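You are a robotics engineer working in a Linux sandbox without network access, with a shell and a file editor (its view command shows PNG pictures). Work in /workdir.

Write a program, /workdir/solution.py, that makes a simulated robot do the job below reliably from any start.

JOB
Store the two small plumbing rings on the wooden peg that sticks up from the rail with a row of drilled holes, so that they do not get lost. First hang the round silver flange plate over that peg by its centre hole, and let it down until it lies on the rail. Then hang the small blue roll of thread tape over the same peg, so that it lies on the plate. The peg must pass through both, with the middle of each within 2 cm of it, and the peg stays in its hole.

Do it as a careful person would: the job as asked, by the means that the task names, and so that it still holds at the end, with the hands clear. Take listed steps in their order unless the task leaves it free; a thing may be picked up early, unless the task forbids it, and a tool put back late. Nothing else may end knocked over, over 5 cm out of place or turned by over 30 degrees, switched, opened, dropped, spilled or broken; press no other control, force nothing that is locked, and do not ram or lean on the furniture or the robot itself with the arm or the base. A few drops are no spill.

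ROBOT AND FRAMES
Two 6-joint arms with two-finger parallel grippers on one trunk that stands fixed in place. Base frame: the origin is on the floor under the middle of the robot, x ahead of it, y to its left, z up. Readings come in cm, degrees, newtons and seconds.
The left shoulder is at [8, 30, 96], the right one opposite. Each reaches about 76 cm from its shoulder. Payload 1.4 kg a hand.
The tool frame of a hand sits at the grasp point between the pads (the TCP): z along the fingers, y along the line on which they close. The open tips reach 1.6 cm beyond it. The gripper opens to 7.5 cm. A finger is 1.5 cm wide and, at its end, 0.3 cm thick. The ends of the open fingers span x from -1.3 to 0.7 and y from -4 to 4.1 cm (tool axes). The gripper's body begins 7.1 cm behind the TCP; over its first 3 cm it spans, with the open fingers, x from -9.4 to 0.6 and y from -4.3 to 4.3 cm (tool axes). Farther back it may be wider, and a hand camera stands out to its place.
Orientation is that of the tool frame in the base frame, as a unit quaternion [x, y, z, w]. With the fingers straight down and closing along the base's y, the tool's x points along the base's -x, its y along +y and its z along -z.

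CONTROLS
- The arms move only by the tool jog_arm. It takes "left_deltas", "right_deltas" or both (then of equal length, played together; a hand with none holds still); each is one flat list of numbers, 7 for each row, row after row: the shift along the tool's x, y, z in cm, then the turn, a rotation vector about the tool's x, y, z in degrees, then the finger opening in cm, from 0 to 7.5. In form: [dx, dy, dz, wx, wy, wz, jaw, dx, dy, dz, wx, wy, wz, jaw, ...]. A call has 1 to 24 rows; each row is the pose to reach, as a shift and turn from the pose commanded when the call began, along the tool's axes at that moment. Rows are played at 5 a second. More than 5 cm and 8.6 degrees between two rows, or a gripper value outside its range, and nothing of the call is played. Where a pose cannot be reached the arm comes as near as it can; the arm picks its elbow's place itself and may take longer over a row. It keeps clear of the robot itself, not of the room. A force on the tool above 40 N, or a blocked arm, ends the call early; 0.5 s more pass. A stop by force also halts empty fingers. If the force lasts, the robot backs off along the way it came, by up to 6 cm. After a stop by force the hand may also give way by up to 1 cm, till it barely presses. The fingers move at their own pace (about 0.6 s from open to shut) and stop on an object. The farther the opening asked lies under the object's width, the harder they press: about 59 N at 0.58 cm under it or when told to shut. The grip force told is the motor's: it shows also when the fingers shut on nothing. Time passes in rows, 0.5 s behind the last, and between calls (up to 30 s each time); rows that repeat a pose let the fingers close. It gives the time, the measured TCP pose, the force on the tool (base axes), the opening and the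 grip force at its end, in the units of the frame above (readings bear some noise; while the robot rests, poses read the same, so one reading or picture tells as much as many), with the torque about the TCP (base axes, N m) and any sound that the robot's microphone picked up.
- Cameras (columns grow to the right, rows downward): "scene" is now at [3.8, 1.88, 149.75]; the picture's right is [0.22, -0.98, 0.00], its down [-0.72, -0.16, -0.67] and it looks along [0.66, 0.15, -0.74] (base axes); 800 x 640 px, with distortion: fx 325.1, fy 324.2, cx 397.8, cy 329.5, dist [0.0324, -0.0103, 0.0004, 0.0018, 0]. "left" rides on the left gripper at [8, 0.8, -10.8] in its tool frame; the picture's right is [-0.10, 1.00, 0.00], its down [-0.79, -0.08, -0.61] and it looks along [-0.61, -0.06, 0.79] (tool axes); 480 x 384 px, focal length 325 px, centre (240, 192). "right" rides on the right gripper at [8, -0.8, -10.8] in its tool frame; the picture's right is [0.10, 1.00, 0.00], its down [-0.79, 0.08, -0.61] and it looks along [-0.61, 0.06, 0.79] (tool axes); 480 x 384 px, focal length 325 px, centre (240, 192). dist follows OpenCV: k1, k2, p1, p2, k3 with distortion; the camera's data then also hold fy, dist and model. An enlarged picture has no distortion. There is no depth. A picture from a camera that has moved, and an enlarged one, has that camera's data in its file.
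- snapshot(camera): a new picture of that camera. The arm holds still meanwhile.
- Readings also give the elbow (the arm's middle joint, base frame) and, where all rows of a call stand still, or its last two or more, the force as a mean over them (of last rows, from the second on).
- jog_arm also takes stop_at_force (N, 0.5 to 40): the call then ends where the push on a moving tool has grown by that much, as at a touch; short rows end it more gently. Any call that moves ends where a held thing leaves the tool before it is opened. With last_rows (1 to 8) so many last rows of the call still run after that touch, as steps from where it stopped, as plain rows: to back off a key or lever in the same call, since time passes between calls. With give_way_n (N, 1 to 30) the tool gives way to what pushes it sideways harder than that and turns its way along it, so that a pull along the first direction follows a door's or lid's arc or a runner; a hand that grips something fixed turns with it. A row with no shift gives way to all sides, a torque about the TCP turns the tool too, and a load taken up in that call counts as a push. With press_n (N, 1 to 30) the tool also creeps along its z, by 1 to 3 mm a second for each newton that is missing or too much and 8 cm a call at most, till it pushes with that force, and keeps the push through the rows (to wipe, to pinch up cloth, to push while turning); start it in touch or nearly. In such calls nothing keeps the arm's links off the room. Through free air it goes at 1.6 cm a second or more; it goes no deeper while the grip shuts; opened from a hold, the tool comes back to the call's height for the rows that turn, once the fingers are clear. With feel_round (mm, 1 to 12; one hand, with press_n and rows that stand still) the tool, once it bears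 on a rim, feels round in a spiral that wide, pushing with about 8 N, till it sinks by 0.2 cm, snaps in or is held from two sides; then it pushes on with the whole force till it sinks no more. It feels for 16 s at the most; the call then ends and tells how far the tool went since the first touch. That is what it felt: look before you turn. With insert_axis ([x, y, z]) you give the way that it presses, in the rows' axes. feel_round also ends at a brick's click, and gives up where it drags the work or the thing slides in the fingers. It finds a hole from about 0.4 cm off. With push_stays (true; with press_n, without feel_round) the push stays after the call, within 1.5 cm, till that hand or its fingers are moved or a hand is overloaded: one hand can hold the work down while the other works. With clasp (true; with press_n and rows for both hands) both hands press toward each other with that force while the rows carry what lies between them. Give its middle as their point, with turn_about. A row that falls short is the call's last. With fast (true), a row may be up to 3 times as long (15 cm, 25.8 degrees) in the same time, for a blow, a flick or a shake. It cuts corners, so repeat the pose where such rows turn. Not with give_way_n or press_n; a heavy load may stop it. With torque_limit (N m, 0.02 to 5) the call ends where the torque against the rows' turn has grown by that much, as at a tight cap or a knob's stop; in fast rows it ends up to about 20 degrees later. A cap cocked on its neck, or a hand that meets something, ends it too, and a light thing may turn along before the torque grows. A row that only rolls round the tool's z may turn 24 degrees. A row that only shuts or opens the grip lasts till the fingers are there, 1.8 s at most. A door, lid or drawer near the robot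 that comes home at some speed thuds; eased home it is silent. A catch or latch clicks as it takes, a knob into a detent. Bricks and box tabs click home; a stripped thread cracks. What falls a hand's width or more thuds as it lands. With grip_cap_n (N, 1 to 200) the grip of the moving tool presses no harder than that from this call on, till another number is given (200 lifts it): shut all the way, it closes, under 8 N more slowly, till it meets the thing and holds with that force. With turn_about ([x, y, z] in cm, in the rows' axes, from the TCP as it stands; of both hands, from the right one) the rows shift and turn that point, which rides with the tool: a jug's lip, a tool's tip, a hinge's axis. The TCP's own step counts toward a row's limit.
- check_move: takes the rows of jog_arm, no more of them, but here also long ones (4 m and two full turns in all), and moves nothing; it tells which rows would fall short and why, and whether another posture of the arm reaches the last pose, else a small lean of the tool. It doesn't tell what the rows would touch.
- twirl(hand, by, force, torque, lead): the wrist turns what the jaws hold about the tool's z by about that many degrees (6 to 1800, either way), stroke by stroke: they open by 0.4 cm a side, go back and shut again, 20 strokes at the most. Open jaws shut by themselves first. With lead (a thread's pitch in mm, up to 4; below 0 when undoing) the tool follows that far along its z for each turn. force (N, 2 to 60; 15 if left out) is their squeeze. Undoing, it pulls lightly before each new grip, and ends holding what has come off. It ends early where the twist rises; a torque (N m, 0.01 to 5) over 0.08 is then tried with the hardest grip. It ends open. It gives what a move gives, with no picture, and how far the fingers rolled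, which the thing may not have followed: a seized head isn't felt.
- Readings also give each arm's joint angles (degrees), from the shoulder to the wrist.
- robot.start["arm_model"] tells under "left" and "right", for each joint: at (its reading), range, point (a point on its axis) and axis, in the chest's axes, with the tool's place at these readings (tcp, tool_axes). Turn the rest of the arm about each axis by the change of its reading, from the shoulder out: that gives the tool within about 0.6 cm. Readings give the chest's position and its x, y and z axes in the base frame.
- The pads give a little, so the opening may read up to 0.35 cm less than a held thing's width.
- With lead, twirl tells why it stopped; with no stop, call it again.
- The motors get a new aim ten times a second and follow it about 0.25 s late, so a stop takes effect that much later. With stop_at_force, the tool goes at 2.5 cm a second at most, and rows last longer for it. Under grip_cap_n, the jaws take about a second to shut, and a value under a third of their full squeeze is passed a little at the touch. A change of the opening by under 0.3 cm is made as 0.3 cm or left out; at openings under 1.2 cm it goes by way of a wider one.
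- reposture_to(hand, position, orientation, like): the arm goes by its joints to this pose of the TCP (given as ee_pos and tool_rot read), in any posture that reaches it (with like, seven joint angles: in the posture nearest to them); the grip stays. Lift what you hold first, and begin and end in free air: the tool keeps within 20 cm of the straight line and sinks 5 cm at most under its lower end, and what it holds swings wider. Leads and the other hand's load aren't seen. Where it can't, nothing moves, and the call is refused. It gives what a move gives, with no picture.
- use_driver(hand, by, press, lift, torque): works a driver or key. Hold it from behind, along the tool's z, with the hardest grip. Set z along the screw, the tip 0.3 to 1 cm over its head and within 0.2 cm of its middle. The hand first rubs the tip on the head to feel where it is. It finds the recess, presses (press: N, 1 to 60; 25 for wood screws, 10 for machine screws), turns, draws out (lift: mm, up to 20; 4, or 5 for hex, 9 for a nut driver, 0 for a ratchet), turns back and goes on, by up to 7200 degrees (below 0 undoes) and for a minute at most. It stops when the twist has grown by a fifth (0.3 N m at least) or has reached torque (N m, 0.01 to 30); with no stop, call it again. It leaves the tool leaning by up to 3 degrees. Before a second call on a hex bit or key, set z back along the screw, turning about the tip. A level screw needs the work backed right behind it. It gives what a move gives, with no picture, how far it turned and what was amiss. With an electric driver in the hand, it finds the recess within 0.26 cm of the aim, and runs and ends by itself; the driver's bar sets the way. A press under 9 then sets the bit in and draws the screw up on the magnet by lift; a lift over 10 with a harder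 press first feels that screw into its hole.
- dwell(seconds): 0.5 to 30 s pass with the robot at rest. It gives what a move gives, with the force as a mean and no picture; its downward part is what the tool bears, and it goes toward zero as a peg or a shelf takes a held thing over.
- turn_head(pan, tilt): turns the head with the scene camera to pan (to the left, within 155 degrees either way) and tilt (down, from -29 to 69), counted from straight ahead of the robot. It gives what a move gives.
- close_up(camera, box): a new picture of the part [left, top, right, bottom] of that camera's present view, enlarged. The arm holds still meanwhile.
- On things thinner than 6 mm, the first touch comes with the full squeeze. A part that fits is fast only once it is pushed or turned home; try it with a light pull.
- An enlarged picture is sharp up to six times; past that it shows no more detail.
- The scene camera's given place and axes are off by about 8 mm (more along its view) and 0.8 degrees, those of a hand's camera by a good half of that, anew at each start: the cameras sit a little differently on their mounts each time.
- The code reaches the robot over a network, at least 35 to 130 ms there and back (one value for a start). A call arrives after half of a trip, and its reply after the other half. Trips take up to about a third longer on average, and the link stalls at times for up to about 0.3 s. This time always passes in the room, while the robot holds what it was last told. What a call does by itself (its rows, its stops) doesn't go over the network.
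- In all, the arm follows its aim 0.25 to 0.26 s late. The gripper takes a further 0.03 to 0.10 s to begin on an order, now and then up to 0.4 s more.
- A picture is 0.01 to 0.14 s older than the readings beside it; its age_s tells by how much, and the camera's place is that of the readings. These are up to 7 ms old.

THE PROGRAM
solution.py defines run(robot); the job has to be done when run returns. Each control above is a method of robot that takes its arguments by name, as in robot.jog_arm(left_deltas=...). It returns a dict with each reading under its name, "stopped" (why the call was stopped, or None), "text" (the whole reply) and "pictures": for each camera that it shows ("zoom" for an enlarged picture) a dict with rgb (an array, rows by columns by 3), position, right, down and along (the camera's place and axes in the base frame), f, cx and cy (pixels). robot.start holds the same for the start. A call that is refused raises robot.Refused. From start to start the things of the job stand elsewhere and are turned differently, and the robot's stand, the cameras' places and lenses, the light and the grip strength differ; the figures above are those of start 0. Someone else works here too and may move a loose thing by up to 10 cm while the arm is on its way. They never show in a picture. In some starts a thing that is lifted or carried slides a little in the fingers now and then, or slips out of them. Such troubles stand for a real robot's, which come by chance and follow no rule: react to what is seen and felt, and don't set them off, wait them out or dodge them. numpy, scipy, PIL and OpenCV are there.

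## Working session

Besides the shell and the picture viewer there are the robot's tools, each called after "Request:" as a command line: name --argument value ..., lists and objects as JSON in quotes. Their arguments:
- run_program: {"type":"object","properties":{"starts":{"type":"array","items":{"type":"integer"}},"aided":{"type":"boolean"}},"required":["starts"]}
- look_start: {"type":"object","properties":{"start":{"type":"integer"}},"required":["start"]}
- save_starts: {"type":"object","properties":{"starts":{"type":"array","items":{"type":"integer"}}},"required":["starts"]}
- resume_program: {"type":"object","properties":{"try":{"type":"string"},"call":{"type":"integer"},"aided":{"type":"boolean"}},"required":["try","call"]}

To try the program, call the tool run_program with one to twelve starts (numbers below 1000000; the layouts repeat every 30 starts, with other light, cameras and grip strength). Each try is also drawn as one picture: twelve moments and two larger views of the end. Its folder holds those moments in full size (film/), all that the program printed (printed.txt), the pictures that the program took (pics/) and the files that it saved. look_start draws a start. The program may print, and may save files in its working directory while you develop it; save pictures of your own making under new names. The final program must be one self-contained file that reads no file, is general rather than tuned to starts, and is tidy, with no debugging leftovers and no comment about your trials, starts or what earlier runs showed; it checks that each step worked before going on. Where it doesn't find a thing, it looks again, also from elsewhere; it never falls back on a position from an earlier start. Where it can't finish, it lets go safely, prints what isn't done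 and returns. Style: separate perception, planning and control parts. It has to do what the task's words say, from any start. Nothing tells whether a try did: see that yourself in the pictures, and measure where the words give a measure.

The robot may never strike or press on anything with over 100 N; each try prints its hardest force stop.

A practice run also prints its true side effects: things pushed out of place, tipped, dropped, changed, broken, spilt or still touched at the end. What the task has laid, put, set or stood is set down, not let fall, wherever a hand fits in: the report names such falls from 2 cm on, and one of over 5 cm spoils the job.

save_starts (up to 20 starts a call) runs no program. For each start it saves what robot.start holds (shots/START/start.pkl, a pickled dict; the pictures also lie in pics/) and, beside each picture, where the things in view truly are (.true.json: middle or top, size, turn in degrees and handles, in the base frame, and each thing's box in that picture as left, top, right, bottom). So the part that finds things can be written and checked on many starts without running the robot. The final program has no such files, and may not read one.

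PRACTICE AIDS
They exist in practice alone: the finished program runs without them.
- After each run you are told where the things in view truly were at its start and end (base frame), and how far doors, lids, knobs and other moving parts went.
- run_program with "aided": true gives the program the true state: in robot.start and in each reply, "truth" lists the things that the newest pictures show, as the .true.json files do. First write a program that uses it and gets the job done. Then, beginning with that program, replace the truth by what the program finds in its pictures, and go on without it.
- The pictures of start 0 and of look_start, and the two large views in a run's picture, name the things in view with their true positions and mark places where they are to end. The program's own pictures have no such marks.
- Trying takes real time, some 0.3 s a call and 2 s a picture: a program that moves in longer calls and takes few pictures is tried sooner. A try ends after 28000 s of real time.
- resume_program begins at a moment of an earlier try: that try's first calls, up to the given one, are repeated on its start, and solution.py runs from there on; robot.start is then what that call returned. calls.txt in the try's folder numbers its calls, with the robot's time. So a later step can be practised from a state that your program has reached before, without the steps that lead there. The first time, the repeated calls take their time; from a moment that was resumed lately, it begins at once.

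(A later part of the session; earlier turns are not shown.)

```bash
cd /workdir; ls; wc -l src/*.py; cat build.py; cat src/p0_head.py src/p1*.py src/p2*.py
```

```text
__pycache__
build.py
dev.py
devfit.py
devjob.py
devrun.py
exp_carry.py
exp_edge.py
exp_grip.py
full_dev.py
lib.py
list.py
m1.py
mont.py
pics
runs
sheet.py
shots
sol.py
solution.py
src
src_pedestal
start0
t1.py
t10.py
t11.py
t12.py
t13.py
t14.py
t15.py
t16.py
t17.py
t18.py
t19.py
t2.py
t20.py
t21.py
t3.py
t4.py
t5.py
t6.py
t7.py
t8.py
t9.py
    4 src/p0_head.py
   69 src/p1_geometry.py
  115 src/p2_shapes.py
  195 src/p3_fit.py
  167 src/p4_find.py
  188 src/p5_plan.py
  151 src/p6_arm.py
  282 src/p7_job.py
 1171 total
import glob,sys
out=sys.argv[1] if len(sys.argv)>1 else '/workdir/sol.py'
open(out,'w').write('\n\n'.join(open(f).read() for f in sorted(glob.glob('/workdir/src/p*.py'))))
import cv2
import numpy as np
from scipy.spatial.transform import Rotation
from scipy.stats import qmc
# --------------------------------------------------------------------------
# Geometry
# --------------------------------------------------------------------------

UP = np.array([0.0, 0.0, 1.0])


def unit(vectors):
    return vectors / np.maximum(np.linalg.norm(vectors, axis=-1, keepdims=True), 1e-9)


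def turn(rotation_vector):
    """Rotation matrix of a rotation vector given in degrees."""
    return Rotation.from_rotvec(rotation_vector, degrees=True).as_matrix()


def turn_vector(matrix):
    return Rotation.from_matrix(matrix).as_rotvec(degrees=True)


def turn_onto(source, target):
    """The smallest rotation that takes one unit vector onto another."""
    axis = np.cross(source, target)
    return turn(unit(axis) * np.degrees(np.arctan2(np.linalg.norm(axis), source @ target)))


class Pose:
    """A frame: its origin, and its axes as the columns of a matrix."""

    def __init__(self, origin, axes=None):
        self.origin = np.array(origin, float)
        self.axes = np.eye(3) if axes is None else np.array(axes, float)

    def __matmul__(self, other):
        return Pose(self.place(other.origin), self.axes @ other.axes)

    def place(self, points):
        return np.asarray(points) @ self.axes.T + self.origin

    def local(self, points):
        return (np.asarray(points) - self.origin) @ self.axes

    def inverse(self):
        return Pose(self.local(np.zeros(3)), self.axes.T)

    def shifted(self, shift):
        return Pose(self.origin + shift, self.axes)

    def moved(self, step):
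        """The frame after a shift (cm) and a turn about its origin (degrees)."""
        return Pose(self.origin + step[:3], turn(step[3:]) @ self.axes)

    def step_to(self, other):
        return np.r_[other.origin - self.origin, turn_vector(other.axes @ self.axes.T)]

    @property
    def lean(self):
        """Angle between the frame's z axis and the vertical."""
        return np.degrees(np.arccos(np.clip(self.axes[2, 2], -1, 1)))


def subdivide(start, poses, shift, angle):
    """A way from `start` through poses, in steps of at most that many cm and degrees."""
    way = []
    for last, pose in zip([start, *poses], poses):
        step = last.step_to(pose)
        count = int(np.ceil(max(np.linalg.norm(step[:3]) / shift, np.linalg.norm(step[3:]) / angle, 1)))
        way += [last.moved(step * (k + 1) / count) for k in range(count)]
    return way
# --------------------------------------------------------------------------
# Perception: shapes, each of which tells the edges that it shows to an eye
# --------------------------------------------------------------------------

def line_edge(start, end, spacing):
    start, end = np.array(start, float), np.array(end, float)
    count = max(2, round(np.linalg.norm(end - start) / spacing))
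    shares = (np.arange(count)[:, None] + 0.5) / count
    return start + shares * (end - start), np.tile(unit(end - start), (count, 1))


def circle_edge(centre, radius, count):
    angles = np.arange(count) * 2 * np.pi / count
    outward = np.column_stack([np.cos(angles), np.sin(angles), np.zeros(count)])
    return np.asarray(centre) + radius * outward, np.cross(UP, outward)


class Turned:
    """A convex body of revolution, given by (radius, height, sharp) corners from the bottom up."""

    def __init__(self, corners, spacing):
        self.corners = np.array([corner[:2] for corner in corners], float)
        self.sharp = [corner[2] for corner in corners]
        self.spacing = spacing
        self.radius, self.height = self.corners.max(axis=0)
        self.normals = unit(np.diff(self.corners, axis=0)[:, ::-1] * [1, -1])

    def edges(self, eye):
        return self._circles(eye) + self._flanks(eye)

    def _circles(self, eye):
        found = []
        for index, (radius, height) in enumerate(self.corners):
            count = max(20, round(2 * np.pi * radius / self.spacing))
            points, tangents = circle_edge(height * UP, radius, count)
            sight = unit(eye - points)
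            sight = np.column_stack([np.sum(sight * np.cross(tangents, UP), axis=1), sight[:, 2]])
            facing = sight @ self.normals[max(index - 1, 0):index + 1].T > 0
            shown = facing.any(axis=1) & (self.sharp[index] | ~facing.all(axis=1))
            found.append((points, tangents, shown))
        return found

    def _flanks(self, eye):
        found = []
        for low, high, normal in zip(self.corners, self.corners[1:], self.normals):
            if normal[0] < 0.05:
                continue
            cosine = (normal @ low - normal[1] * eye[2]) / (normal[0] * np.hypot(*eye[:2]) + 1e-9)
            for side in (-1, 1):
                angle = np.arctan2(eye[1], eye[0]) + side * np.arccos(np.clip(cosine, -1, 1))
                ends = [(r * np.cos(angle), r * np.sin(angle), z) for r, z in (low, high)]
                points, tangents = line_edge(*ends, self.spacing / 2)
                found.append((points, tangents, np.full(len(points), abs(cosine) < 1)))
        return found

    def corner_points(self):
        return np.vstack([circle_edge(z * UP, r, 16)[0] for r, z in self.corners])


class Rail:
    """The drilled rail, about the middle of its top, with its length along y."""

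    HALF_WIDTH, HALF_LENGTH, HEIGHT = 2.5, 10.98, 3.33
    HOLES, HOLE_RADIUS = (-7.5, -2.5, 2.5, 7.5), 0.52

    def __init__(self, peg_hole=None):
        self.peg_hole = peg_hole
        self.low = np.array([-self.HALF_WIDTH, -self.HALF_LENGTH, -self.HEIGHT])
        self.high = np.array([self.HALF_WIDTH, self.HALF_LENGTH, 0.0])

    @property
    def peg_foot(self):
        return np.array([0.0, self.peg_hole, 0.0])

    def edges(self, eye):
        found = []
        for axis in range(3):
            others = [k for k in range(3) if k != axis]
            for sides in ((0, 0), (0, 1), (1, 0), (1, 1)):
                start, end, shown = self.low.copy(), self.high.copy(), False
                for k, side in zip(others, sides):
                    start[k] = end[k] = (self.low, self.high)[side][k]
                    shown |= eye[k] > self.high[k] if side else eye[k] < self.low[k]
                points, tangents = line_edge(start, end, 0.4 if axis == 1 else 0.25)
                found.append((points, tangents, np.full(len(points), shown)))
        for hole in self.HOLES:
            points, tangents = circle_edge([0, hole, 0], self.HOLE_RADIUS, 24)
            found.append((points, tangents, np.full(len(points), hole != self.peg_hole)))
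        if self.peg_hole is not None:
            found += [(points + self.peg_foot, *rest) for points, *rest in PEG.edges(eye - self.peg_foot)]
        return found

    def corner_points(self):
        return np.array(np.meshgrid(*zip(self.low, self.high))).reshape(3, -1).T


class Fingers:
    """The outline that the two fingers show to the hand's camera, in the tool's frame."""

    OUTLINE = np.array([(0.59, 2.06, -4.32), (0.60, 0.73, -1.17), (0.65, 0.22, 1.48), (0.50, 0.01, 1.60),
                        (-0.51, 0.00, 1.58), (-1.78, 0.00, 0.19), (-4.48, 0.17, -2.87)])

    def __init__(self, opening):
        self.outlines = [(self.OUTLINE + [0, opening / 2, 0]) * [1, side, 1] for side in (-1, 1)]

    def edges(self, eye):
        lines = [line_edge(a, b, 0.15) for outline in self.outlines for a, b in zip(outline, outline[1:])]
        return [(points, tangents, np.ones(len(points), bool)) for points, tangents in lines]


FLANGE = Turned([(0.86, 0, True), (3.08, 0, True), (2.895, 0.515, True), (2.06, 0.74, False),
                 (1.2, 0.86, False), (0.865, 0.835, True)], 0.2)
TAPE = Turned([(1.08, 0, True), (1.23, 0, True), (2.69, 0, True), (2.69, 1.5, True),
               (1.23, 1.5, True), (1.08, 1.5, True)], 0.2)
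PEG = Turned([(0.48, 0, True), (0.48, 2.7, True), (0.395, 2.82, True), (0, 2.82, False)], 0.2)
```

```bash
cd /workdir; cat src/p3*.py src/p4*.py
```

```text
# --------------------------------------------------------------------------
# Perception: finding a shape in a picture by its edges
# --------------------------------------------------------------------------

class View:
    """An undistorted picture and the pose of its camera (x right, y down, z ahead)."""

    WEAK_EDGE = 0.02

    def __init__(self, picture, camera):
        self.rgb, self.camera = picture["rgb"], camera
        self.focal = picture["f"]
        self.centre = np.array([picture["cx"], picture["cy"]], float) - 0.5
        self.size = np.array(self.rgb.shape[1::-1])
        self.free = np.ones(self.rgb.shape[:2], np.uint8)
        self.gradient = self._gradient(self.rgb.astype(np.float32), 1.0)
        self.log_grey = np.log(cv2.GaussianBlur(self.rgb.astype(np.float32).mean(axis=2), (0, 0), 0.8) + 15)

    @staticmethod
    def _gradient(image, blur):
        image = cv2.GaussianBlur(image, (0, 0), blur)
        level = cv2.GaussianBlur(image.mean(axis=2), (0, 0), 3 * blur)[..., None] + 40
        return [cv2.Sobel(image, cv2.CV_32F, *order, scale=1 / 8) / level for order in ((1, 0), (0, 1))]

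    def project(self, points):
        local = self.camera.local(points)
        return self.centre + self.focal * local[..., :2] / np.maximum(local[..., 2:], 0.1)

    def ray(self, pixels):
        """Directions through pixels, scaled to a depth of one."""
        flat = (np.asarray(pixels) - self.centre) / self.focal
        return np.concatenate([flat, np.ones_like(flat[..., :1])], axis=-1) @ self.camera.axes.T

    def depth(self, points):
        return self.camera.local(points)[..., 2]

    def from_above(self, middle, half_size, pixels_per_cm):
        """The picture as the same camera would take it looking straight down, round a point."""
        camera = Pose(self.camera.origin, [[0, -1, 0], [-1, 0, 0], [0, 0, -1]])
        offset, size = camera.local(middle), (2 * pixels_per_cm * np.array(half_size[::-1])).astype(int)
        cx, cy = size / 2 - pixels_per_cm * offset[:2]
        picture = {"rgb": np.zeros((size[1], size[0], 3), np.uint8), "f": pixels_per_cm * offset[2], "cx": cx, "cy": cy}
        cells = np.dstack(np.meshgrid(np.arange(size[0]), np.arange(size[1])))
        source = self.project(camera.origin + 100 * View(picture, camera).ray(cells)).astype(np.float32)
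        picture["rgb"] = cv2.remap(self.rgb, source, None, cv2.INTER_LINEAR, borderMode=cv2.BORDER_REPLICATE)
        view = View(picture, camera)
        view.free = cv2.remap(self.free, source, None, cv2.INTER_NEAREST)
        return view

    def colours(self, points):
        columns, rows = np.clip(self.project(points), 0, self.size - 1).round().astype(int).T
        return self.rgb[rows, columns].astype(float)

    def brightness(self, pixels):
        """The logarithm of the picture's brightness, between its pixels too."""
        return cv2.remap(self.log_grey, pixels.astype(np.float32), None, cv2.INTER_LINEAR)

    def cover(self, points, margin=3):
        """Leave out the part of the picture that the hull of these points hides."""
        hull = cv2.convexHull(np.clip(self.project(points), -5000, 5000).round().astype(np.int32))
        cv2.fillConvexPoly(self.free, hull, 0)
        cv2.polylines(self.free, [hull], True, 0, 2 * margin)

    def shows(self, pixels):
        inside = np.all((pixels >= 2) & (pixels <= self.size - 3), axis=-1)
        cells = np.clip(pixels, 0, self.size - 1).round().astype(int)
        return inside & (self.free[cells[..., 1], cells[..., 0]] > 0)

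    def trace(self, shape, pose):
        """The shape's edge points, with their pixels and their normals in the picture."""
        parts = shape.edges(pose.local(self.camera.origin))
        points, tangents, shown = (np.concatenate(column) for column in zip(*parts))
        points, tangents = pose.place(points[shown]), tangents[shown] @ pose.axes.T
        pixels = self.project(points)
        normals = unit(self.project(points + 0.01 * tangents) - pixels)[:, ::-1] * [1, -1]
        return points, pixels, normals

    def edges_across(self, pixels, normals, reach):
        """Offsets and strengths (0 to 1) of the edges that lie across each normal."""
        steps = np.arange(-reach - 1, reach + 2, dtype=float)
        grid = (pixels[:, None] + steps[:, None] * normals[:, None]).astype(np.float32)
        gx, gy = (cv2.remap(g, grid, None, cv2.INTER_LINEAR) for g in self.gradient)
        nx, ny = normals[:, 0, None, None], normals[:, 1, None, None]
        across = np.linalg.norm(gx * nx + gy * ny, axis=2)
        along = np.linalg.norm(gy * nx - gx * ny, axis=2)[:, 1:-1]
        before, here, after = across[:, :-2], across[:, 1:-1], across[:, 2:]
        peak = (here >= before) & (here > after)
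        offsets = steps[1:-1] + peak * 0.5 * (after - before) / np.maximum(2 * here - before - after, 1e-9)
        strength = np.maximum(here - along, 0) ** 2 * peak
        return offsets, strength / (strength + self.WEAK_EDGE ** 2)

    def direction_field(self, shrink):
        """A small picture of the edges, as doubled-angle vectors of saturated length."""
        small = cv2.resize(self.rgb.astype(np.float32), None, fx=1 / shrink, fy=1 / shrink,
                           interpolation=cv2.INTER_AREA)
        gx, gy = self._gradient(small, 0.7)
        field = np.dstack([np.sum(gx * gx - gy * gy, axis=2), np.sum(2 * gx * gy, axis=2)])
        field /= np.linalg.norm(field, axis=2, keepdims=True) + (3 * self.WEAK_EDGE) ** 2
        field *= cv2.resize(self.free, field.shape[1::-1], interpolation=cv2.INTER_NEAREST)[..., None]
        return cv2.GaussianBlur(field, (0, 0), 0.7)


class Fit:
    """A pose of a shape, and the share of its edges that the pictures bear out."""

    def __init__(self, pose, support, points):
        self.pose, self.support, self.points = pose, support, points

    def merit(self):
        return self.support * self.points / (self.points + 40)


def refine(shape, view, pose, expected, spread, blurs=(3, 2, 1.5, 1, 1)):
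    """Pull a pose onto the picture's edges; `spread` is how far it may lie from `expected`."""
    stiffness = np.diag(1.0 / np.asarray(spread, float) ** 2)
    for blur in blurs:
        points, pixels, normals = view.trace(shape, pose)
        seen = view.shows(pixels) & (view.depth(points) > 3)
        if seen.sum() < 12:
            return Fit(pose, 0.0, 0)
        points, pixels, normals = points[seen], pixels[seen], normals[seen]
        pull = np.column_stack([normals * view.focal, -np.sum(normals * (pixels - view.centre), axis=1)])
        pull = (pull / view.depth(points)[:, None]) @ view.camera.axes.T
        slopes = np.hstack([pull, np.radians(np.cross(points - pose.origin, pull))])
        offsets, strengths = view.edges_across(pixels, normals, int(3 * blur) + 1)
        step, away = np.zeros(6), expected.step_to(pose)
        for _ in range(5):
            match = strengths * np.exp(-0.5 * ((offsets - (slopes @ step)[:, None]) / blur) ** 2)
            mass = match.sum(axis=1)
            target = np.sum(match * offsets, axis=1) / (mass + 1e-9)
            weighted = slopes.T * (mass / (mass + 0.3) / (2 * blur) ** 2)
            step = np.linalg.solve(weighted @ slopes + stiffness, weighted @ target - stiffness @ away)
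        pose = pose.moved(step)
    return Fit(pose, match.max(axis=1).mean(), len(points))


def sweep(shape, view, guesses, reach, shrink):
    """Slide each guess across the picture by up to `reach` cm; give the placings, best first."""
    field = view.direction_field(shrink)
    placings = []
    for guess in guesses:
        _, pixels, normals = view.trace(shape, guess)
        depth, anchor = view.depth(guess.origin), view.project(guess.origin)
        span = int(np.ceil(reach * view.focal / depth / shrink))
        cells = ((pixels + 0.5) / shrink - 0.5).round().astype(int)
        useful = np.all((cells > -span) & (cells < view.size / shrink + span), axis=1)
        if useful.sum() < 12:
            continue
        cells, normals = cells[useful], normals[useful]
        doubled = np.column_stack([normals[:, 0] ** 2 - normals[:, 1] ** 2, 2 * normals.prod(axis=1)])
        low, high = cells.min(axis=0), cells.max(axis=0) + 1
        stencil = np.zeros((*(high - low)[::-1], 2), np.float32)
        rarity = 1.3 - doubled @ doubled.mean(axis=0)
        stencil[cells[:, 1] - low[1], cells[:, 0] - low[0]] = doubled * rarity[:, None]
        window = cv2.warpAffine(field, np.float32([[1, 0, span - low[0]], [0, 1, span - low[1]]]),
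                                tuple(int(n) for n in high - low + 2 * span), flags=cv2.INTER_NEAREST)
        scores = cv2.matchTemplate(window, stencil, cv2.TM_CCORR) / np.linalg.norm(stencil, axis=2).sum()
        for _ in range(2):
            _, score, _, best = cv2.minMaxLoc(scores)
            cv2.circle(scores, best, 4, -1, -1)
            pixel = anchor + (np.array(best) - span) * shrink
            placings.append((score, Pose(view.camera.origin + depth * view.ray(pixel), guess.axes)))
    return [pose for _, pose in sorted(placings, key=lambda placing: -placing[0])]


def distinct(view, poses, apart, count):
    """The first poses of a list, but no more than three on the same spot of the picture."""
    chosen, pixels = [], []
    for pose in poses:
        pixel = view.project(pose.origin)
        if sum(np.linalg.norm(other - pixel) < apart for other in pixels) < 3:
            chosen.append(pose)
            pixels.append(pixel)
            if len(chosen) == count:
                break
    return chosen


def locate(shape, view, expected, spread, is_good, grain=0.14, guesses=100, finalists=10):
    """The pose of the best good fit within about twice `spread` (3 shifts, 3 turns) of the expected; or None."""
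    spread = np.asarray(spread, float)
    sight = unit(expected.origin - view.camera.origin)
    samples = 4 * qmc.Halton(4, scramble=False).random(guesses + 1)[1:] - 2
    poses = [expected.moved(np.r_[sight * np.linalg.norm(sight * spread[:3]) * sample[0], sample[1:] * spread[3:]])
             for sample in samples]
    shrink = max(1, round(grain * view.focal / max(view.depth(expected.origin), 5)))
    starts = distinct(view, sweep(shape, view, poses, 2.2 * spread[:3].max(), shrink), 3 * shrink, finalists)
    blurs = np.geomspace(max(shrink, 2), 1, 7)

    def best_of(fits):
        return max(fits, key=lambda fit: (is_good(fit), fit.merit()))

    best = best_of([refine(shape, view, start, expected, spread, blurs) for start in [expected] + starts])
    best = best_of([best] + [refine(shape, view, best.pose, expected, spread, blurs[skip:]) for skip in (0, 3)])
    return best.pose if is_good(best) else None
# --------------------------------------------------------------------------
# Perception: the things of the job
# --------------------------------------------------------------------------

def looks_blue(view, pose):
    points = np.vstack([circle_edge(z * UP, 0.7 * TAPE.radius, 24)[0] for z in (0, TAPE.height)])
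    red, _, blue = view.colours(pose.place(points)).T
    return np.mean(blue > 1.2 * red + 2) > 0.55


def looks_silver(view, pose):
    """Not blue; and, seen from low down, with a rim in which the room is mirrored as upright streaks."""
    eye = pose.local(view.camera.origin)
    if unit(eye)[2] > 0.5:
        return not looks_blue(view, pose)
    angles = np.arctan2(eye[1], eye[0]) + np.radians(np.linspace(-60, 60, 41))
    outward = np.column_stack([np.cos(angles), np.sin(angles), 0 * angles])
    rows = [pose.place(radius * outward + height * UP) for radius, height in ((3.02, 0.16), (2.95, 0.36))]
    lower, upper = (np.diff(np.log(view.colours(row).mean(axis=1) + 20)) for row in rows)
    return np.mean(np.sign(lower * upper) * np.sqrt(np.abs(lower * upper))) > 0.075


class Ring:
    """One of the two rings, and the height over the rail at which it is to lie."""

    def __init__(self, name, shape, looks_right, seat):
        self.name, self.shape, self.looks_right, self.seat = name, shape, looks_right, seat
        self.width = 2 * shape.radius

    def hull(self, pose):
        return pose.place(self.shape.corner_points())

    def is_shown(self, view, fit):
        return fit.support > 0.5 and fit.points > 50 and self.looks_right(view, fit.pose)


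PLATE = Ring("flange plate", FLANGE, looks_silver, seat=0.0)
ROLL = Ring("roll of tape", TAPE, looks_blue, seat=FLANGE.height)
RINGS = (PLATE, ROLL)

WORK_AREA = (np.array([62.0, 8.0, 90.0]), (20, 36))
BENCH_ROUNDING = 0.46  # how far the bench's front face lies beyond the line where its top turns dark


def camera_pose(picture):
    axes = np.column_stack([picture["right"], picture["down"], picture["along"]])
    return Pose(picture["position"], Rotation.from_matrix(axes).as_matrix())


def find_fingers(view, opening):
    """Where the tool's frame lies in a view whose camera pose is given in that frame; or None."""
    return locate(Fingers(opening), view, Pose(np.zeros(3)), [0.7, 0.7, 0.8, 0.4, 0.4, 0.4],
                  lambda fit: fit.support > 0.75, grain=0.12, guesses=40, finalists=6)


def find_ring(view, ring, expected, shift, lean):
    """A ring's pose within some cm and degrees of the expected one, or None."""
    wide = shift > 0.7 or lean > 2.5
    return locate(ring.shape, view, expected, [shift] * 3 + [lean, lean, 0.1], lambda fit: ring.is_shown(view, fit),
                  guesses=100 if wide else 25, finalists=12 if wide else 5)


def find_rail(view, rail, expected, shift, lean):
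    """The rail's pose within some cm and degrees of the expected one, or None."""
    wide = shift > 0.7
    return locate(rail, view, expected, [shift] * 3 + [lean, lean, 2 * lean],
                  lambda fit: fit.support > 0.55 and fit.points > 100,
                  grain=0.16, guesses=150 if wide else 25, finalists=15 if wide else 4)


def find_edge(view, point, distances, half_length, rounding):
    """The front edge of the level top that a point lies on, at one of these distances from it; or None.

    It is the line where the lit top ends, and is given as a frame with x pointing inward.
    """
    along, lines = np.linspace(-half_length, half_length, 61)[:, None], []
    for heading in np.arange(-8, 8.1, 0.5):
        axes = turn(heading * UP)
        points = point - (distances - rounding)[:, None, None] * axes[:, 0] + along * axes[:, 1]
        pixels = view.project(points)
        normals = unit(view.project(points + 0.1 * axes[:, 1]) - pixels)[..., ::-1] * [1, -1]
        normals *= np.sign(np.sum(normals * (view.project(points + 0.1 * axes[:, 0]) - pixels), -1, keepdims=True))
        contrast = view.brightness(pixels + 1.5 * normals) - view.brightness(pixels - 1.5 * normals)
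        seen = view.shows(pixels) & (view.depth(points) > 3)
        scores = np.sum(np.tanh(contrast / 0.3) * seen, axis=1) / (seen.sum(axis=1) + 8)
        lines.append((scores.max(), Pose(point - distances[scores.argmax()] * axes[:, 0], axes)))
    score, edge = max(lines, key=lambda line: line[0])
    return edge if score > 0.35 else None


def open_holes(view, pose):
    """Those of the rail's holes that look dark."""
    def brightness(hole, radius):
        return view.colours(pose.place(circle_edge([0, hole, 0], radius, 12)[0])).mean()
    return [hole for hole in Rail.HOLES if brightness(hole, 0.2) < 0.72 * brightness(hole, 1.3)]


def search_bench(shape, view, middle, half_size, orientations, tile, count, lean):
    """Fits of a shape anywhere round `middle` at about that height, best first."""
    above = view.from_above(middle, half_size, 10)
    xs, ys = (np.linspace(-half, half, 2 * int(np.ceil(2 * half / tile)) + 1)[1::2] for half in half_size)
    guesses = [Pose(middle + [x, y, 0], axes) for x in xs for y in ys for axes in orientations]
    starts = distinct(above, sweep(shape, above, guesses, tile / 2 + 1, 2), 10, count)
    fits = [refine(shape, view, start, start, [3, 3, 2, lean, lean, 4]) for start in starts]
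    return sorted(fits, key=Fit.merit, reverse=True)


def search_ring(view, ring, bench_height, closer=None):
    """The pose of a ring anywhere on the bench or the rail, lying or leaning; or None.

    `closer` gives an enlarged view round a point, in which a find is checked.
    """
    middle, half_size = WORK_AREA
    leaning = [turn(heading * UP) @ turn([lean, 0, 0]) for heading in range(0, 360, 45) for lean in (18, 36)]
    for height, orientations in ((0, [np.eye(3)]), (Rail.HEIGHT, [np.eye(3)]), (1.5, leaning)):
        plane = np.r_[middle[:2], bench_height + height]
        fits = search_bench(ring.shape, view, plane, half_size, orientations, 12, 48, 1.5 if height != 1.5 else 8)
        for fit in [fit for fit in fits if ring.is_shown(view, fit)][:2]:
            if closer is None:
                return fit.pose
            close = closer(fit.pose.origin, 15)
            fit = refine(ring.shape, close, fit.pose, fit.pose, [2, 2, 2, 5, 5, 0.1], (4, 3, 2, 1.5, 1, 1))
            if ring.is_shown(close, fit):
                return fit.pose
    return None


def search_rail(view, closer, known=None):
    """The rail with its peg, and its pose; or None. `known` is such a pair, for when rings hide the peg."""
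    middle, half_size = WORK_AREA
    headings = [turn(angle * UP) for angle in range(-90, 90, 3)]
    fits = search_bench(Rail(), view, middle + Rail.HEIGHT * UP, half_size, headings, 24, 24, 1.5)
    fits = [fit for fit in fits if fit.support > 0.45 and len(open_holes(view, fit.pose)) >= 2]
    for fit in fits[:2]:
        close = closer(fit.pose.origin, 17)
        pose = refine(Rail(), close, fit.pose, fit.pose, [1, 1, 1, 1, 1, 1]).pose
        if known:
            return Rail(known[0].peg_hole * np.sign(known[1].axes[:, 1] @ pose.axes[:, 1])), pose
        pegs = [refine(PEG, close, foot, foot, [0.05] * 3 + [1] * 3, (2, 1.5, 1.5))
                for foot in (pose @ Pose([0, hole, 0]) for hole in Rail.HOLES)]
        best = int(np.argmax([peg.support for peg in pegs]))
        if pegs[best].support > 0.4:
            return Rail(Rail.HOLES[best]), pose
    return None


class Head:
    """The scene camera."""

    def __init__(self, robot):
        self.robot = robot
        self.picture = robot.start["pictures"]["scene"]

    def face(self, point, pan_offset):
        sight = point - self.picture["position"]
        self.robot.turn_head(pan=float(np.degrees(np.arctan2(sight[1], sight[0])) + pan_offset),
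                             tilt=float(np.degrees(np.arctan2(-sight[2], np.hypot(*sight[:2])))))
        self.picture = self.robot.snapshot(camera="scene")["pictures"]["scene"]

    def look(self, point, half_width):
        """An enlarged picture of `half_width` cm to either side of a point."""
        whole = View(self.picture, camera_pose(self.picture))
        half = np.minimum(whole.focal * half_width / whole.depth(point) * np.array([1, 0.8]), whole.size / 2)
        middle = np.clip(whole.project(point), half, whole.size - half)
        box = [float(n) for n in np.r_[middle - half, middle + half]]
        picture = self.robot.close_up(camera="scene", box=box)["pictures"]["zoom"]
        return View(picture, camera_pose(picture))
```

```bash
cd /workdir; cat src/p5*.py src/p6*.py
```

```text
# --------------------------------------------------------------------------
# Planning
# --------------------------------------------------------------------------

TIP = np.array([0.5, 0.0, 1.6])
WIDE_OPEN = 7.5


class Grip:
    """A way of taking a ring from both sides."""

    def __init__(self, ring, height, force, press=0.0, tilt=None):
        self.ring, self.force = ring, force
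        self.opening = min(ring.width + 1.5, WIDE_OPEN)
        self.height = height  # of the fingertips over the ring's underside
        self.press = press    # how far they are then pushed against what the ring lies on
        self.tilt = tilt      # of the tool; by default that with which it reaches the peg


# The plate's rim tapers upward, so on a flat top only a light grip at the very bottom holds it, and
# not surely. Standing on the narrower roll, it lets the fingers reach below its edge for a firm one.
LIGHT_GRIP = Grip(PLATE, height=0.3, force=7, press=1.4, tilt=36)
FIRM_GRIP = Grip(PLATE, height=-0.6, force=25)
ROLL_GRIP = Grip(ROLL, height=0.45, force=15)


def heading_of(vector):
    return np.degrees(np.arctan2(vector[1], vector[0]))


def flat(vector):
    return vector * [1, 1, 0]


def ahead(axes):
    """The level direction in which a tilted tool points."""
    return unit(flat(axes[:, 2]))


def upright(pose):
    return Pose(pose.origin, turn_onto(pose.axes[:, 2], UP) @ pose.axes)


def tool_axes(heading, tilt, normal=UP):
    """Fingers tilted from straight down toward a heading, closing within the plane of that normal."""
    along = turn(heading * UP) @ turn([0, -tilt, 0]) @ -UP
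    across = unit(np.cross(normal, along))
    return np.column_stack([np.cross(across, along), across, along])


def tips_at(point, axes):
    """The tool's pose that puts the middle between the fingertips at a point."""
    return Pose(point - axes @ TIP, axes)


def holding_at(point, axes, held):
    """The tool's pose that puts the middle of a held ring's underside at a point."""
    return Pose(point - axes @ held.origin, axes)


def pointing_at(hand, point, tilt):
    """The pose with the fingertips at a point, and the hand in line with its shoulder."""
    return tips_at(point, tool_axes(heading_of(point - hand.kinematics.shoulder), tilt))


def least_tilt(hand, point):
    """The least tilt of the tool with which the fingertips reach a point with ease."""
    return next((tilt for tilt in range(30, 62, 2) if hand.reaches(pointing_at(hand, point, tilt), 38)), 62)


def hand_points(opening):
    """Points on the outside of the fingers, the gripper's body and the camera, in the tool's frame."""
    points = []
    for z, far, thickness in ((1.6, -0.5, 0.25), (0.2, -1.8, 0.45), (-1.2, -3.0, 0.75), (-2.9, -4.5, 1.45),
                              (-4.3, -5.5, 2.05), (-7.1, -9.4, 2.5)):
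        points += [(x, side * (opening / 2 + y), z)
                   for x in np.linspace(0.55, far, 3) for y in (0, thickness) for side in (-1, 1)]
    camera = np.array(np.meshgrid(*[(-1.5, 0, 1.5)] * 3)).reshape(3, -1).T - [0, 0, 1]
    return np.vstack([points, camera @ turn([0, -37.5, 0]).T + [8, 0, -10.8]])


class Layout:
    """Where the things are, as the hands see them."""

    def __init__(self, rail, rail_pose):
        self.rail, self.rail_pose = rail, rail_pose
        self.rings = {}

    @property
    def peg(self):
        return self.rail_pose.place(self.rail.peg_foot)

    @property
    def bench_height(self):
        return self.peg[2] - Rail.HEIGHT

    def seat(self, ring):
        return Pose(self.peg + ring.seat * UP)

    def is_seated(self, ring, pose):
        offset = pose.origin - self.seat(ring).origin
        return np.hypot(*offset[:2]) < 1.0 and abs(offset[2]) < 0.4 and pose.lean < 10

    @property
    def plate_is_on_roll(self):
        if PLATE not in self.rings or ROLL not in self.rings:
            return False
        plate, roll = self.rings[PLATE], self.rings[ROLL]
        return np.linalg.norm(flat(plate.origin - roll.origin)) < 2.5 and plate.lean < 8

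    def clearance(self, points, ignored=()):
        """The least distance from points to the rail, the peg and the rings."""
        def to_cylinder(shape, pose):
            local = pose.local(points)
            return np.maximum(np.hypot(*local[:, :2].T) - shape.radius, local[:, 2] - shape.height)
        local = self.rail_pose.local(points)
        gaps = [np.maximum(self.rail.low - local, local - self.rail.high).max(axis=1), to_cylinder(PEG, Pose(self.peg))]
        gaps += [to_cylinder(ring.shape, pose) for ring, pose in self.rings.items() if ring not in ignored]
        return np.min(gaps)


def plan_grasp(hand, layout, grip):
    """The tool's axes for a grip: within reach and clear of the other things; or None."""
    lying = layout.rings[grip.ring]
    point = lying.place(grip.height * UP)
    radial = heading_of(point - hand.kinematics.shoulder)
    wanted = grip.tilt or least_tilt(hand, layout.peg + (PEG.height + 1.5) * UP)
    ignored = RINGS if grip is FIRM_GRIP else [grip.ring]
    points, options = hand_points(grip.opening), []
    for offset in range(-45, 46, 5):
        for tilt in range(32, 51, 2):
            pose = tips_at(point, tool_axes(radial + offset, tilt, lying.axes[:, 2]))
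            gap = layout.clearance(pose.place(points), ignored)
            if gap > -0.2:
                cost = abs(offset) / 10 + abs(tilt - wanted) / 3 + 8 * abs(pose.axes[2, 1]) + 5 * max(1.3 - gap, 0)
                options.append((cost, pose))
    for _, pose in sorted(options, key=lambda option: option[0]):
        if hand.reaches(pose, 40) and hand.reaches(pose.shifted(2 * UP), 33):
            return pose.axes
    return None


def plan_holding(hand, held, point):
    """The tool's axes that bring a held ring to a point as level as the arm's reach allows; or None."""
    level = turn_onto((hand.pose @ held).axes[:, 2], UP) @ hand.pose.axes
    level = turn((heading_of(point - hand.kinematics.shoulder) - heading_of(level[:, 2])) * UP) @ level
    tilt = np.degrees(np.arccos(-level[2, 2]))
    pitch = max(least_tilt(hand, point), min(tilt, 54)) - tilt
    if abs(pitch) > 16 or abs(level[2, 1]) > 0.2:
        return None
    return turn(pitch * np.cross(ahead(level), UP)) @ level


def is_good_spot(hands, layout, ring, spot, front):
    """Whether the hands can work on a ring at a spot, clear of the rest and well in from `front`."""
    if spot[0] < front + 2.5:
        return False
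    for hand in hands:
        pose = pointing_at(hand, spot + 0.5 * UP, 46)
        points = np.vstack([pose.place(hand_points(WIDE_OPEN)), PLATE.hull(Pose(spot))])
        if layout.clearance(points, [ring]) < 1.3 or not hand.reaches(pose.shifted(2 * UP), 38):
            return False
    return True


def plan_spot(hands, layout, ring, near, front):
    """A good spot on the bench for a ring, close to a point and to where the ring was; or None."""
    was = layout.rings[ring].origin
    spots = [np.r_[near[:2] + [x, y], layout.bench_height] for x in range(-14, 15) for y in range(-14, 15)]

    def cost(spot):
        return 2 * np.linalg.norm(spot - near) + np.linalg.norm(spot - was) + 2 * max(front + 5 - spot[0], 0)
    return next((spot for spot in sorted(spots, key=cost) if is_good_spot(hands, layout, ring, spot, front + 0.7)), None)


def plan_carry(hand, layout, goal, ring=None, held=None):
    """Poses from where the hand is to a goal: up first, but no higher than the things on the way need."""
    start, points = hand.pose, hand_points(hand.reading("opening"))
    if ring:
        points = np.vstack([points, ring.hull(held)])
    for lift in np.arange(1.5, 12, 0.5):
        raised = start.shifted(lift * UP)
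        over = goal.shifted(max(raised.origin[2] - goal.origin[2], 0) * UP)
        way = [raised.moved(raised.step_to(over) * share) for share in np.linspace(0, 1, 25)]
        gaps = [layout.clearance(pose.place(points), [ring]) for pose in way]
        if min(gaps) > min(2.0, gaps[-1] - 0.1) and raised.place(TIP)[2] > layout.bench_height + 2.5:
            break
    return raised, over, goal
# --------------------------------------------------------------------------
# Control: the arm
# --------------------------------------------------------------------------

class Kinematics:
    """The arm's six moving joints, from the model that the robot tells."""

    ELBOW = 2

    def __init__(self, start, hand):
        model, chest = start["arm_model"][hand], Pose(start["chest position"], np.transpose(start["chest axes"]))
        limits = np.array(model["range"], float)
        self.moving = limits[:, 1] > limits[:, 0]
        self.limits = limits[self.moving]
        self.rest = np.array(model["at"], float)[self.moving]
        self.points = chest.place(np.array(model["point"])[self.moving])
        self.axes = unit(np.array(model["axis"])[self.moving]) @ chest.axes.T
        self.tool = chest @ Pose(model["tcp"], Rotation.from_matrix(np.transpose(model["tool_axes"])).as_matrix())
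        self.shoulder = self.points[0]

    def forward(self, angles):
        """The tool's pose, and its step for one degree of each joint."""
        link, lines = Pose(np.zeros(3)), []
        for point, axis, angle in zip(self.points, self.axes, angles - self.rest):
            lines.append((link.place(point), link.axes @ axis))
            rotation = turn(axis * angle)
            link = link @ Pose(point - rotation @ point, rotation)
        tool = link @ self.tool
        columns = [np.r_[np.radians(np.cross(axis, tool.origin - point)), axis] for point, axis in lines]
        return tool, np.column_stack(columns)

    def solve(self, pose):
        """Joint angles for a pose, or None if it is out of reach."""
        angles = self.rest.copy()
        for _ in range(40):
            tool, jacobian = self.forward(angles)
            step = tool.step_to(pose)
            if np.abs(step).max() < 0.01:
                return angles
            change = np.linalg.solve(jacobian.T @ jacobian + 1e-5 * np.eye(6), jacobian.T @ step)
            angles = np.clip(angles + change / max(1, np.abs(change).max() / 15), *self.limits.T)
            angles[self.ELBOW] = max(angles[self.ELBOW], 18)
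        return None

    def reaches(self, pose, bend):
        """Whether the arm gets there with its elbow still bent by that many degrees."""
        angles = self.solve(pose)
        return angles is not None and angles[self.ELBOW] >= bend

    def within_reach(self, pose):
        """The pose, drawn in toward the shoulder as far as is needed."""
        inward = unit((self.shoulder - pose.origin) * [1, 1, 0])
        for distance in np.arange(0, 12, 0.25):
            if self.reaches(pose.shifted(distance * inward), 26):
                return pose.shifted(distance * inward)
        return pose


class Hand:
    """An arm with its gripper and camera.

    Its poses are the readings, turned by `skew`: the sag of the arm, as told by
    level things that the camera has seen.
    """

    def __init__(self, robot, name):
        self.robot, self.name = robot, name
        self.kinematics = Kinematics(robot.start, name)
        self.reply = robot.start
        self.skew = np.eye(3)
        self.home = self.command = self.read_pose
        self.jaw = WIDE_OPEN
        self.calibrated = False
        self.mount = self.home.inverse() @ camera_pose(robot.start["pictures"][name])

    def reading(self, what):
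        return self.reply[f"{self.name}_{what}"]

    @property
    def read_pose(self):
        return Pose(self.reading("ee_pos"), Rotation.from_quat(self.reading("tool_rot")).as_matrix())

    @property
    def pose(self):
        read = self.read_pose
        return Pose(read.origin, self.skew @ read.axes)

    def as_read(self, pose):
        return Pose(pose.origin, self.skew.T @ pose.axes)

    def reaches(self, pose, bend=36):
        return self.kinematics.reaches(self.as_read(pose), bend)

    # ---- seeing

    def _picture(self):
        return self.robot.snapshot(camera=self.name)["pictures"][self.name]

    def look(self):
        """A new picture, with the fingers masked out."""
        view = View(self._picture(), self.pose @ self.mount)
        for outline in Fingers(self.reading("opening")).outlines:
            view.cover(self.pose.place(outline), 1)
        return view

    def calibrate(self):
        """Find where the camera truly sits, from the outline of the fingers."""
        fit = find_fingers(View(self._picture(), self.mount), self.reading("opening"))
        if fit:
            self.mount, self.calibrated = fit.inverse() @ self.mount, True

    def level_by(self, seen):
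        """Correct the skew by a thing that lies level; give its pose after the correction."""
        correction = turn_onto(seen.axes[:, 2], UP)
        if np.linalg.norm(turn_vector(correction @ self.skew)) > 9:
            return seen
        self.skew = correction @ self.skew
        pivot = self.pose.origin
        return Pose(pivot + correction @ (seen.origin - pivot), correction @ seen.axes)

    # ---- moving

    def _play(self, commands, **options):
        while commands:
            rows = []
            for command in commands[:24]:
                relative = self.command.inverse() @ command
                rows += [*relative.origin, *turn_vector(relative.axes), self.jaw]
            self.reply = self.robot.jog_arm(**{f"{self.name}_deltas": [float(n) for n in rows]}, **options)
            self.command, commands = commands[:24][-1], commands[24:]
            if self.reply["stopped"] or np.linalg.norm(self.command.origin - self.read_pose.origin) > 12:
                self.command = self.read_pose
                return False
        return True

    def _follow(self, commands, pace):
        rows = [self.kinematics.within_reach(row) for row in subdivide(self.command, commands, pace, 5)]
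        rows = subdivide(self.command, rows, 4.5, 8)
        return self._play(rows + 2 * rows[-1:])

    def travel(self, *poses, pace=2.0):
        """Go through poses in free air, to within the centimetre or so by which the joints lag."""
        return self._follow([self.as_read(pose) for pose in poses], pace)

    def nudge(self, pose, pace=0.4):
        """Make a short move, keeping the lag that the joints have now."""
        return self._follow([self.command.moved(self.read_pose.step_to(self.as_read(pose)))], pace)

    def grip(self, opening, force=200):
        self.jaw = opening
        return self._play([self.command] * 3, grip_cap_n=force)
```

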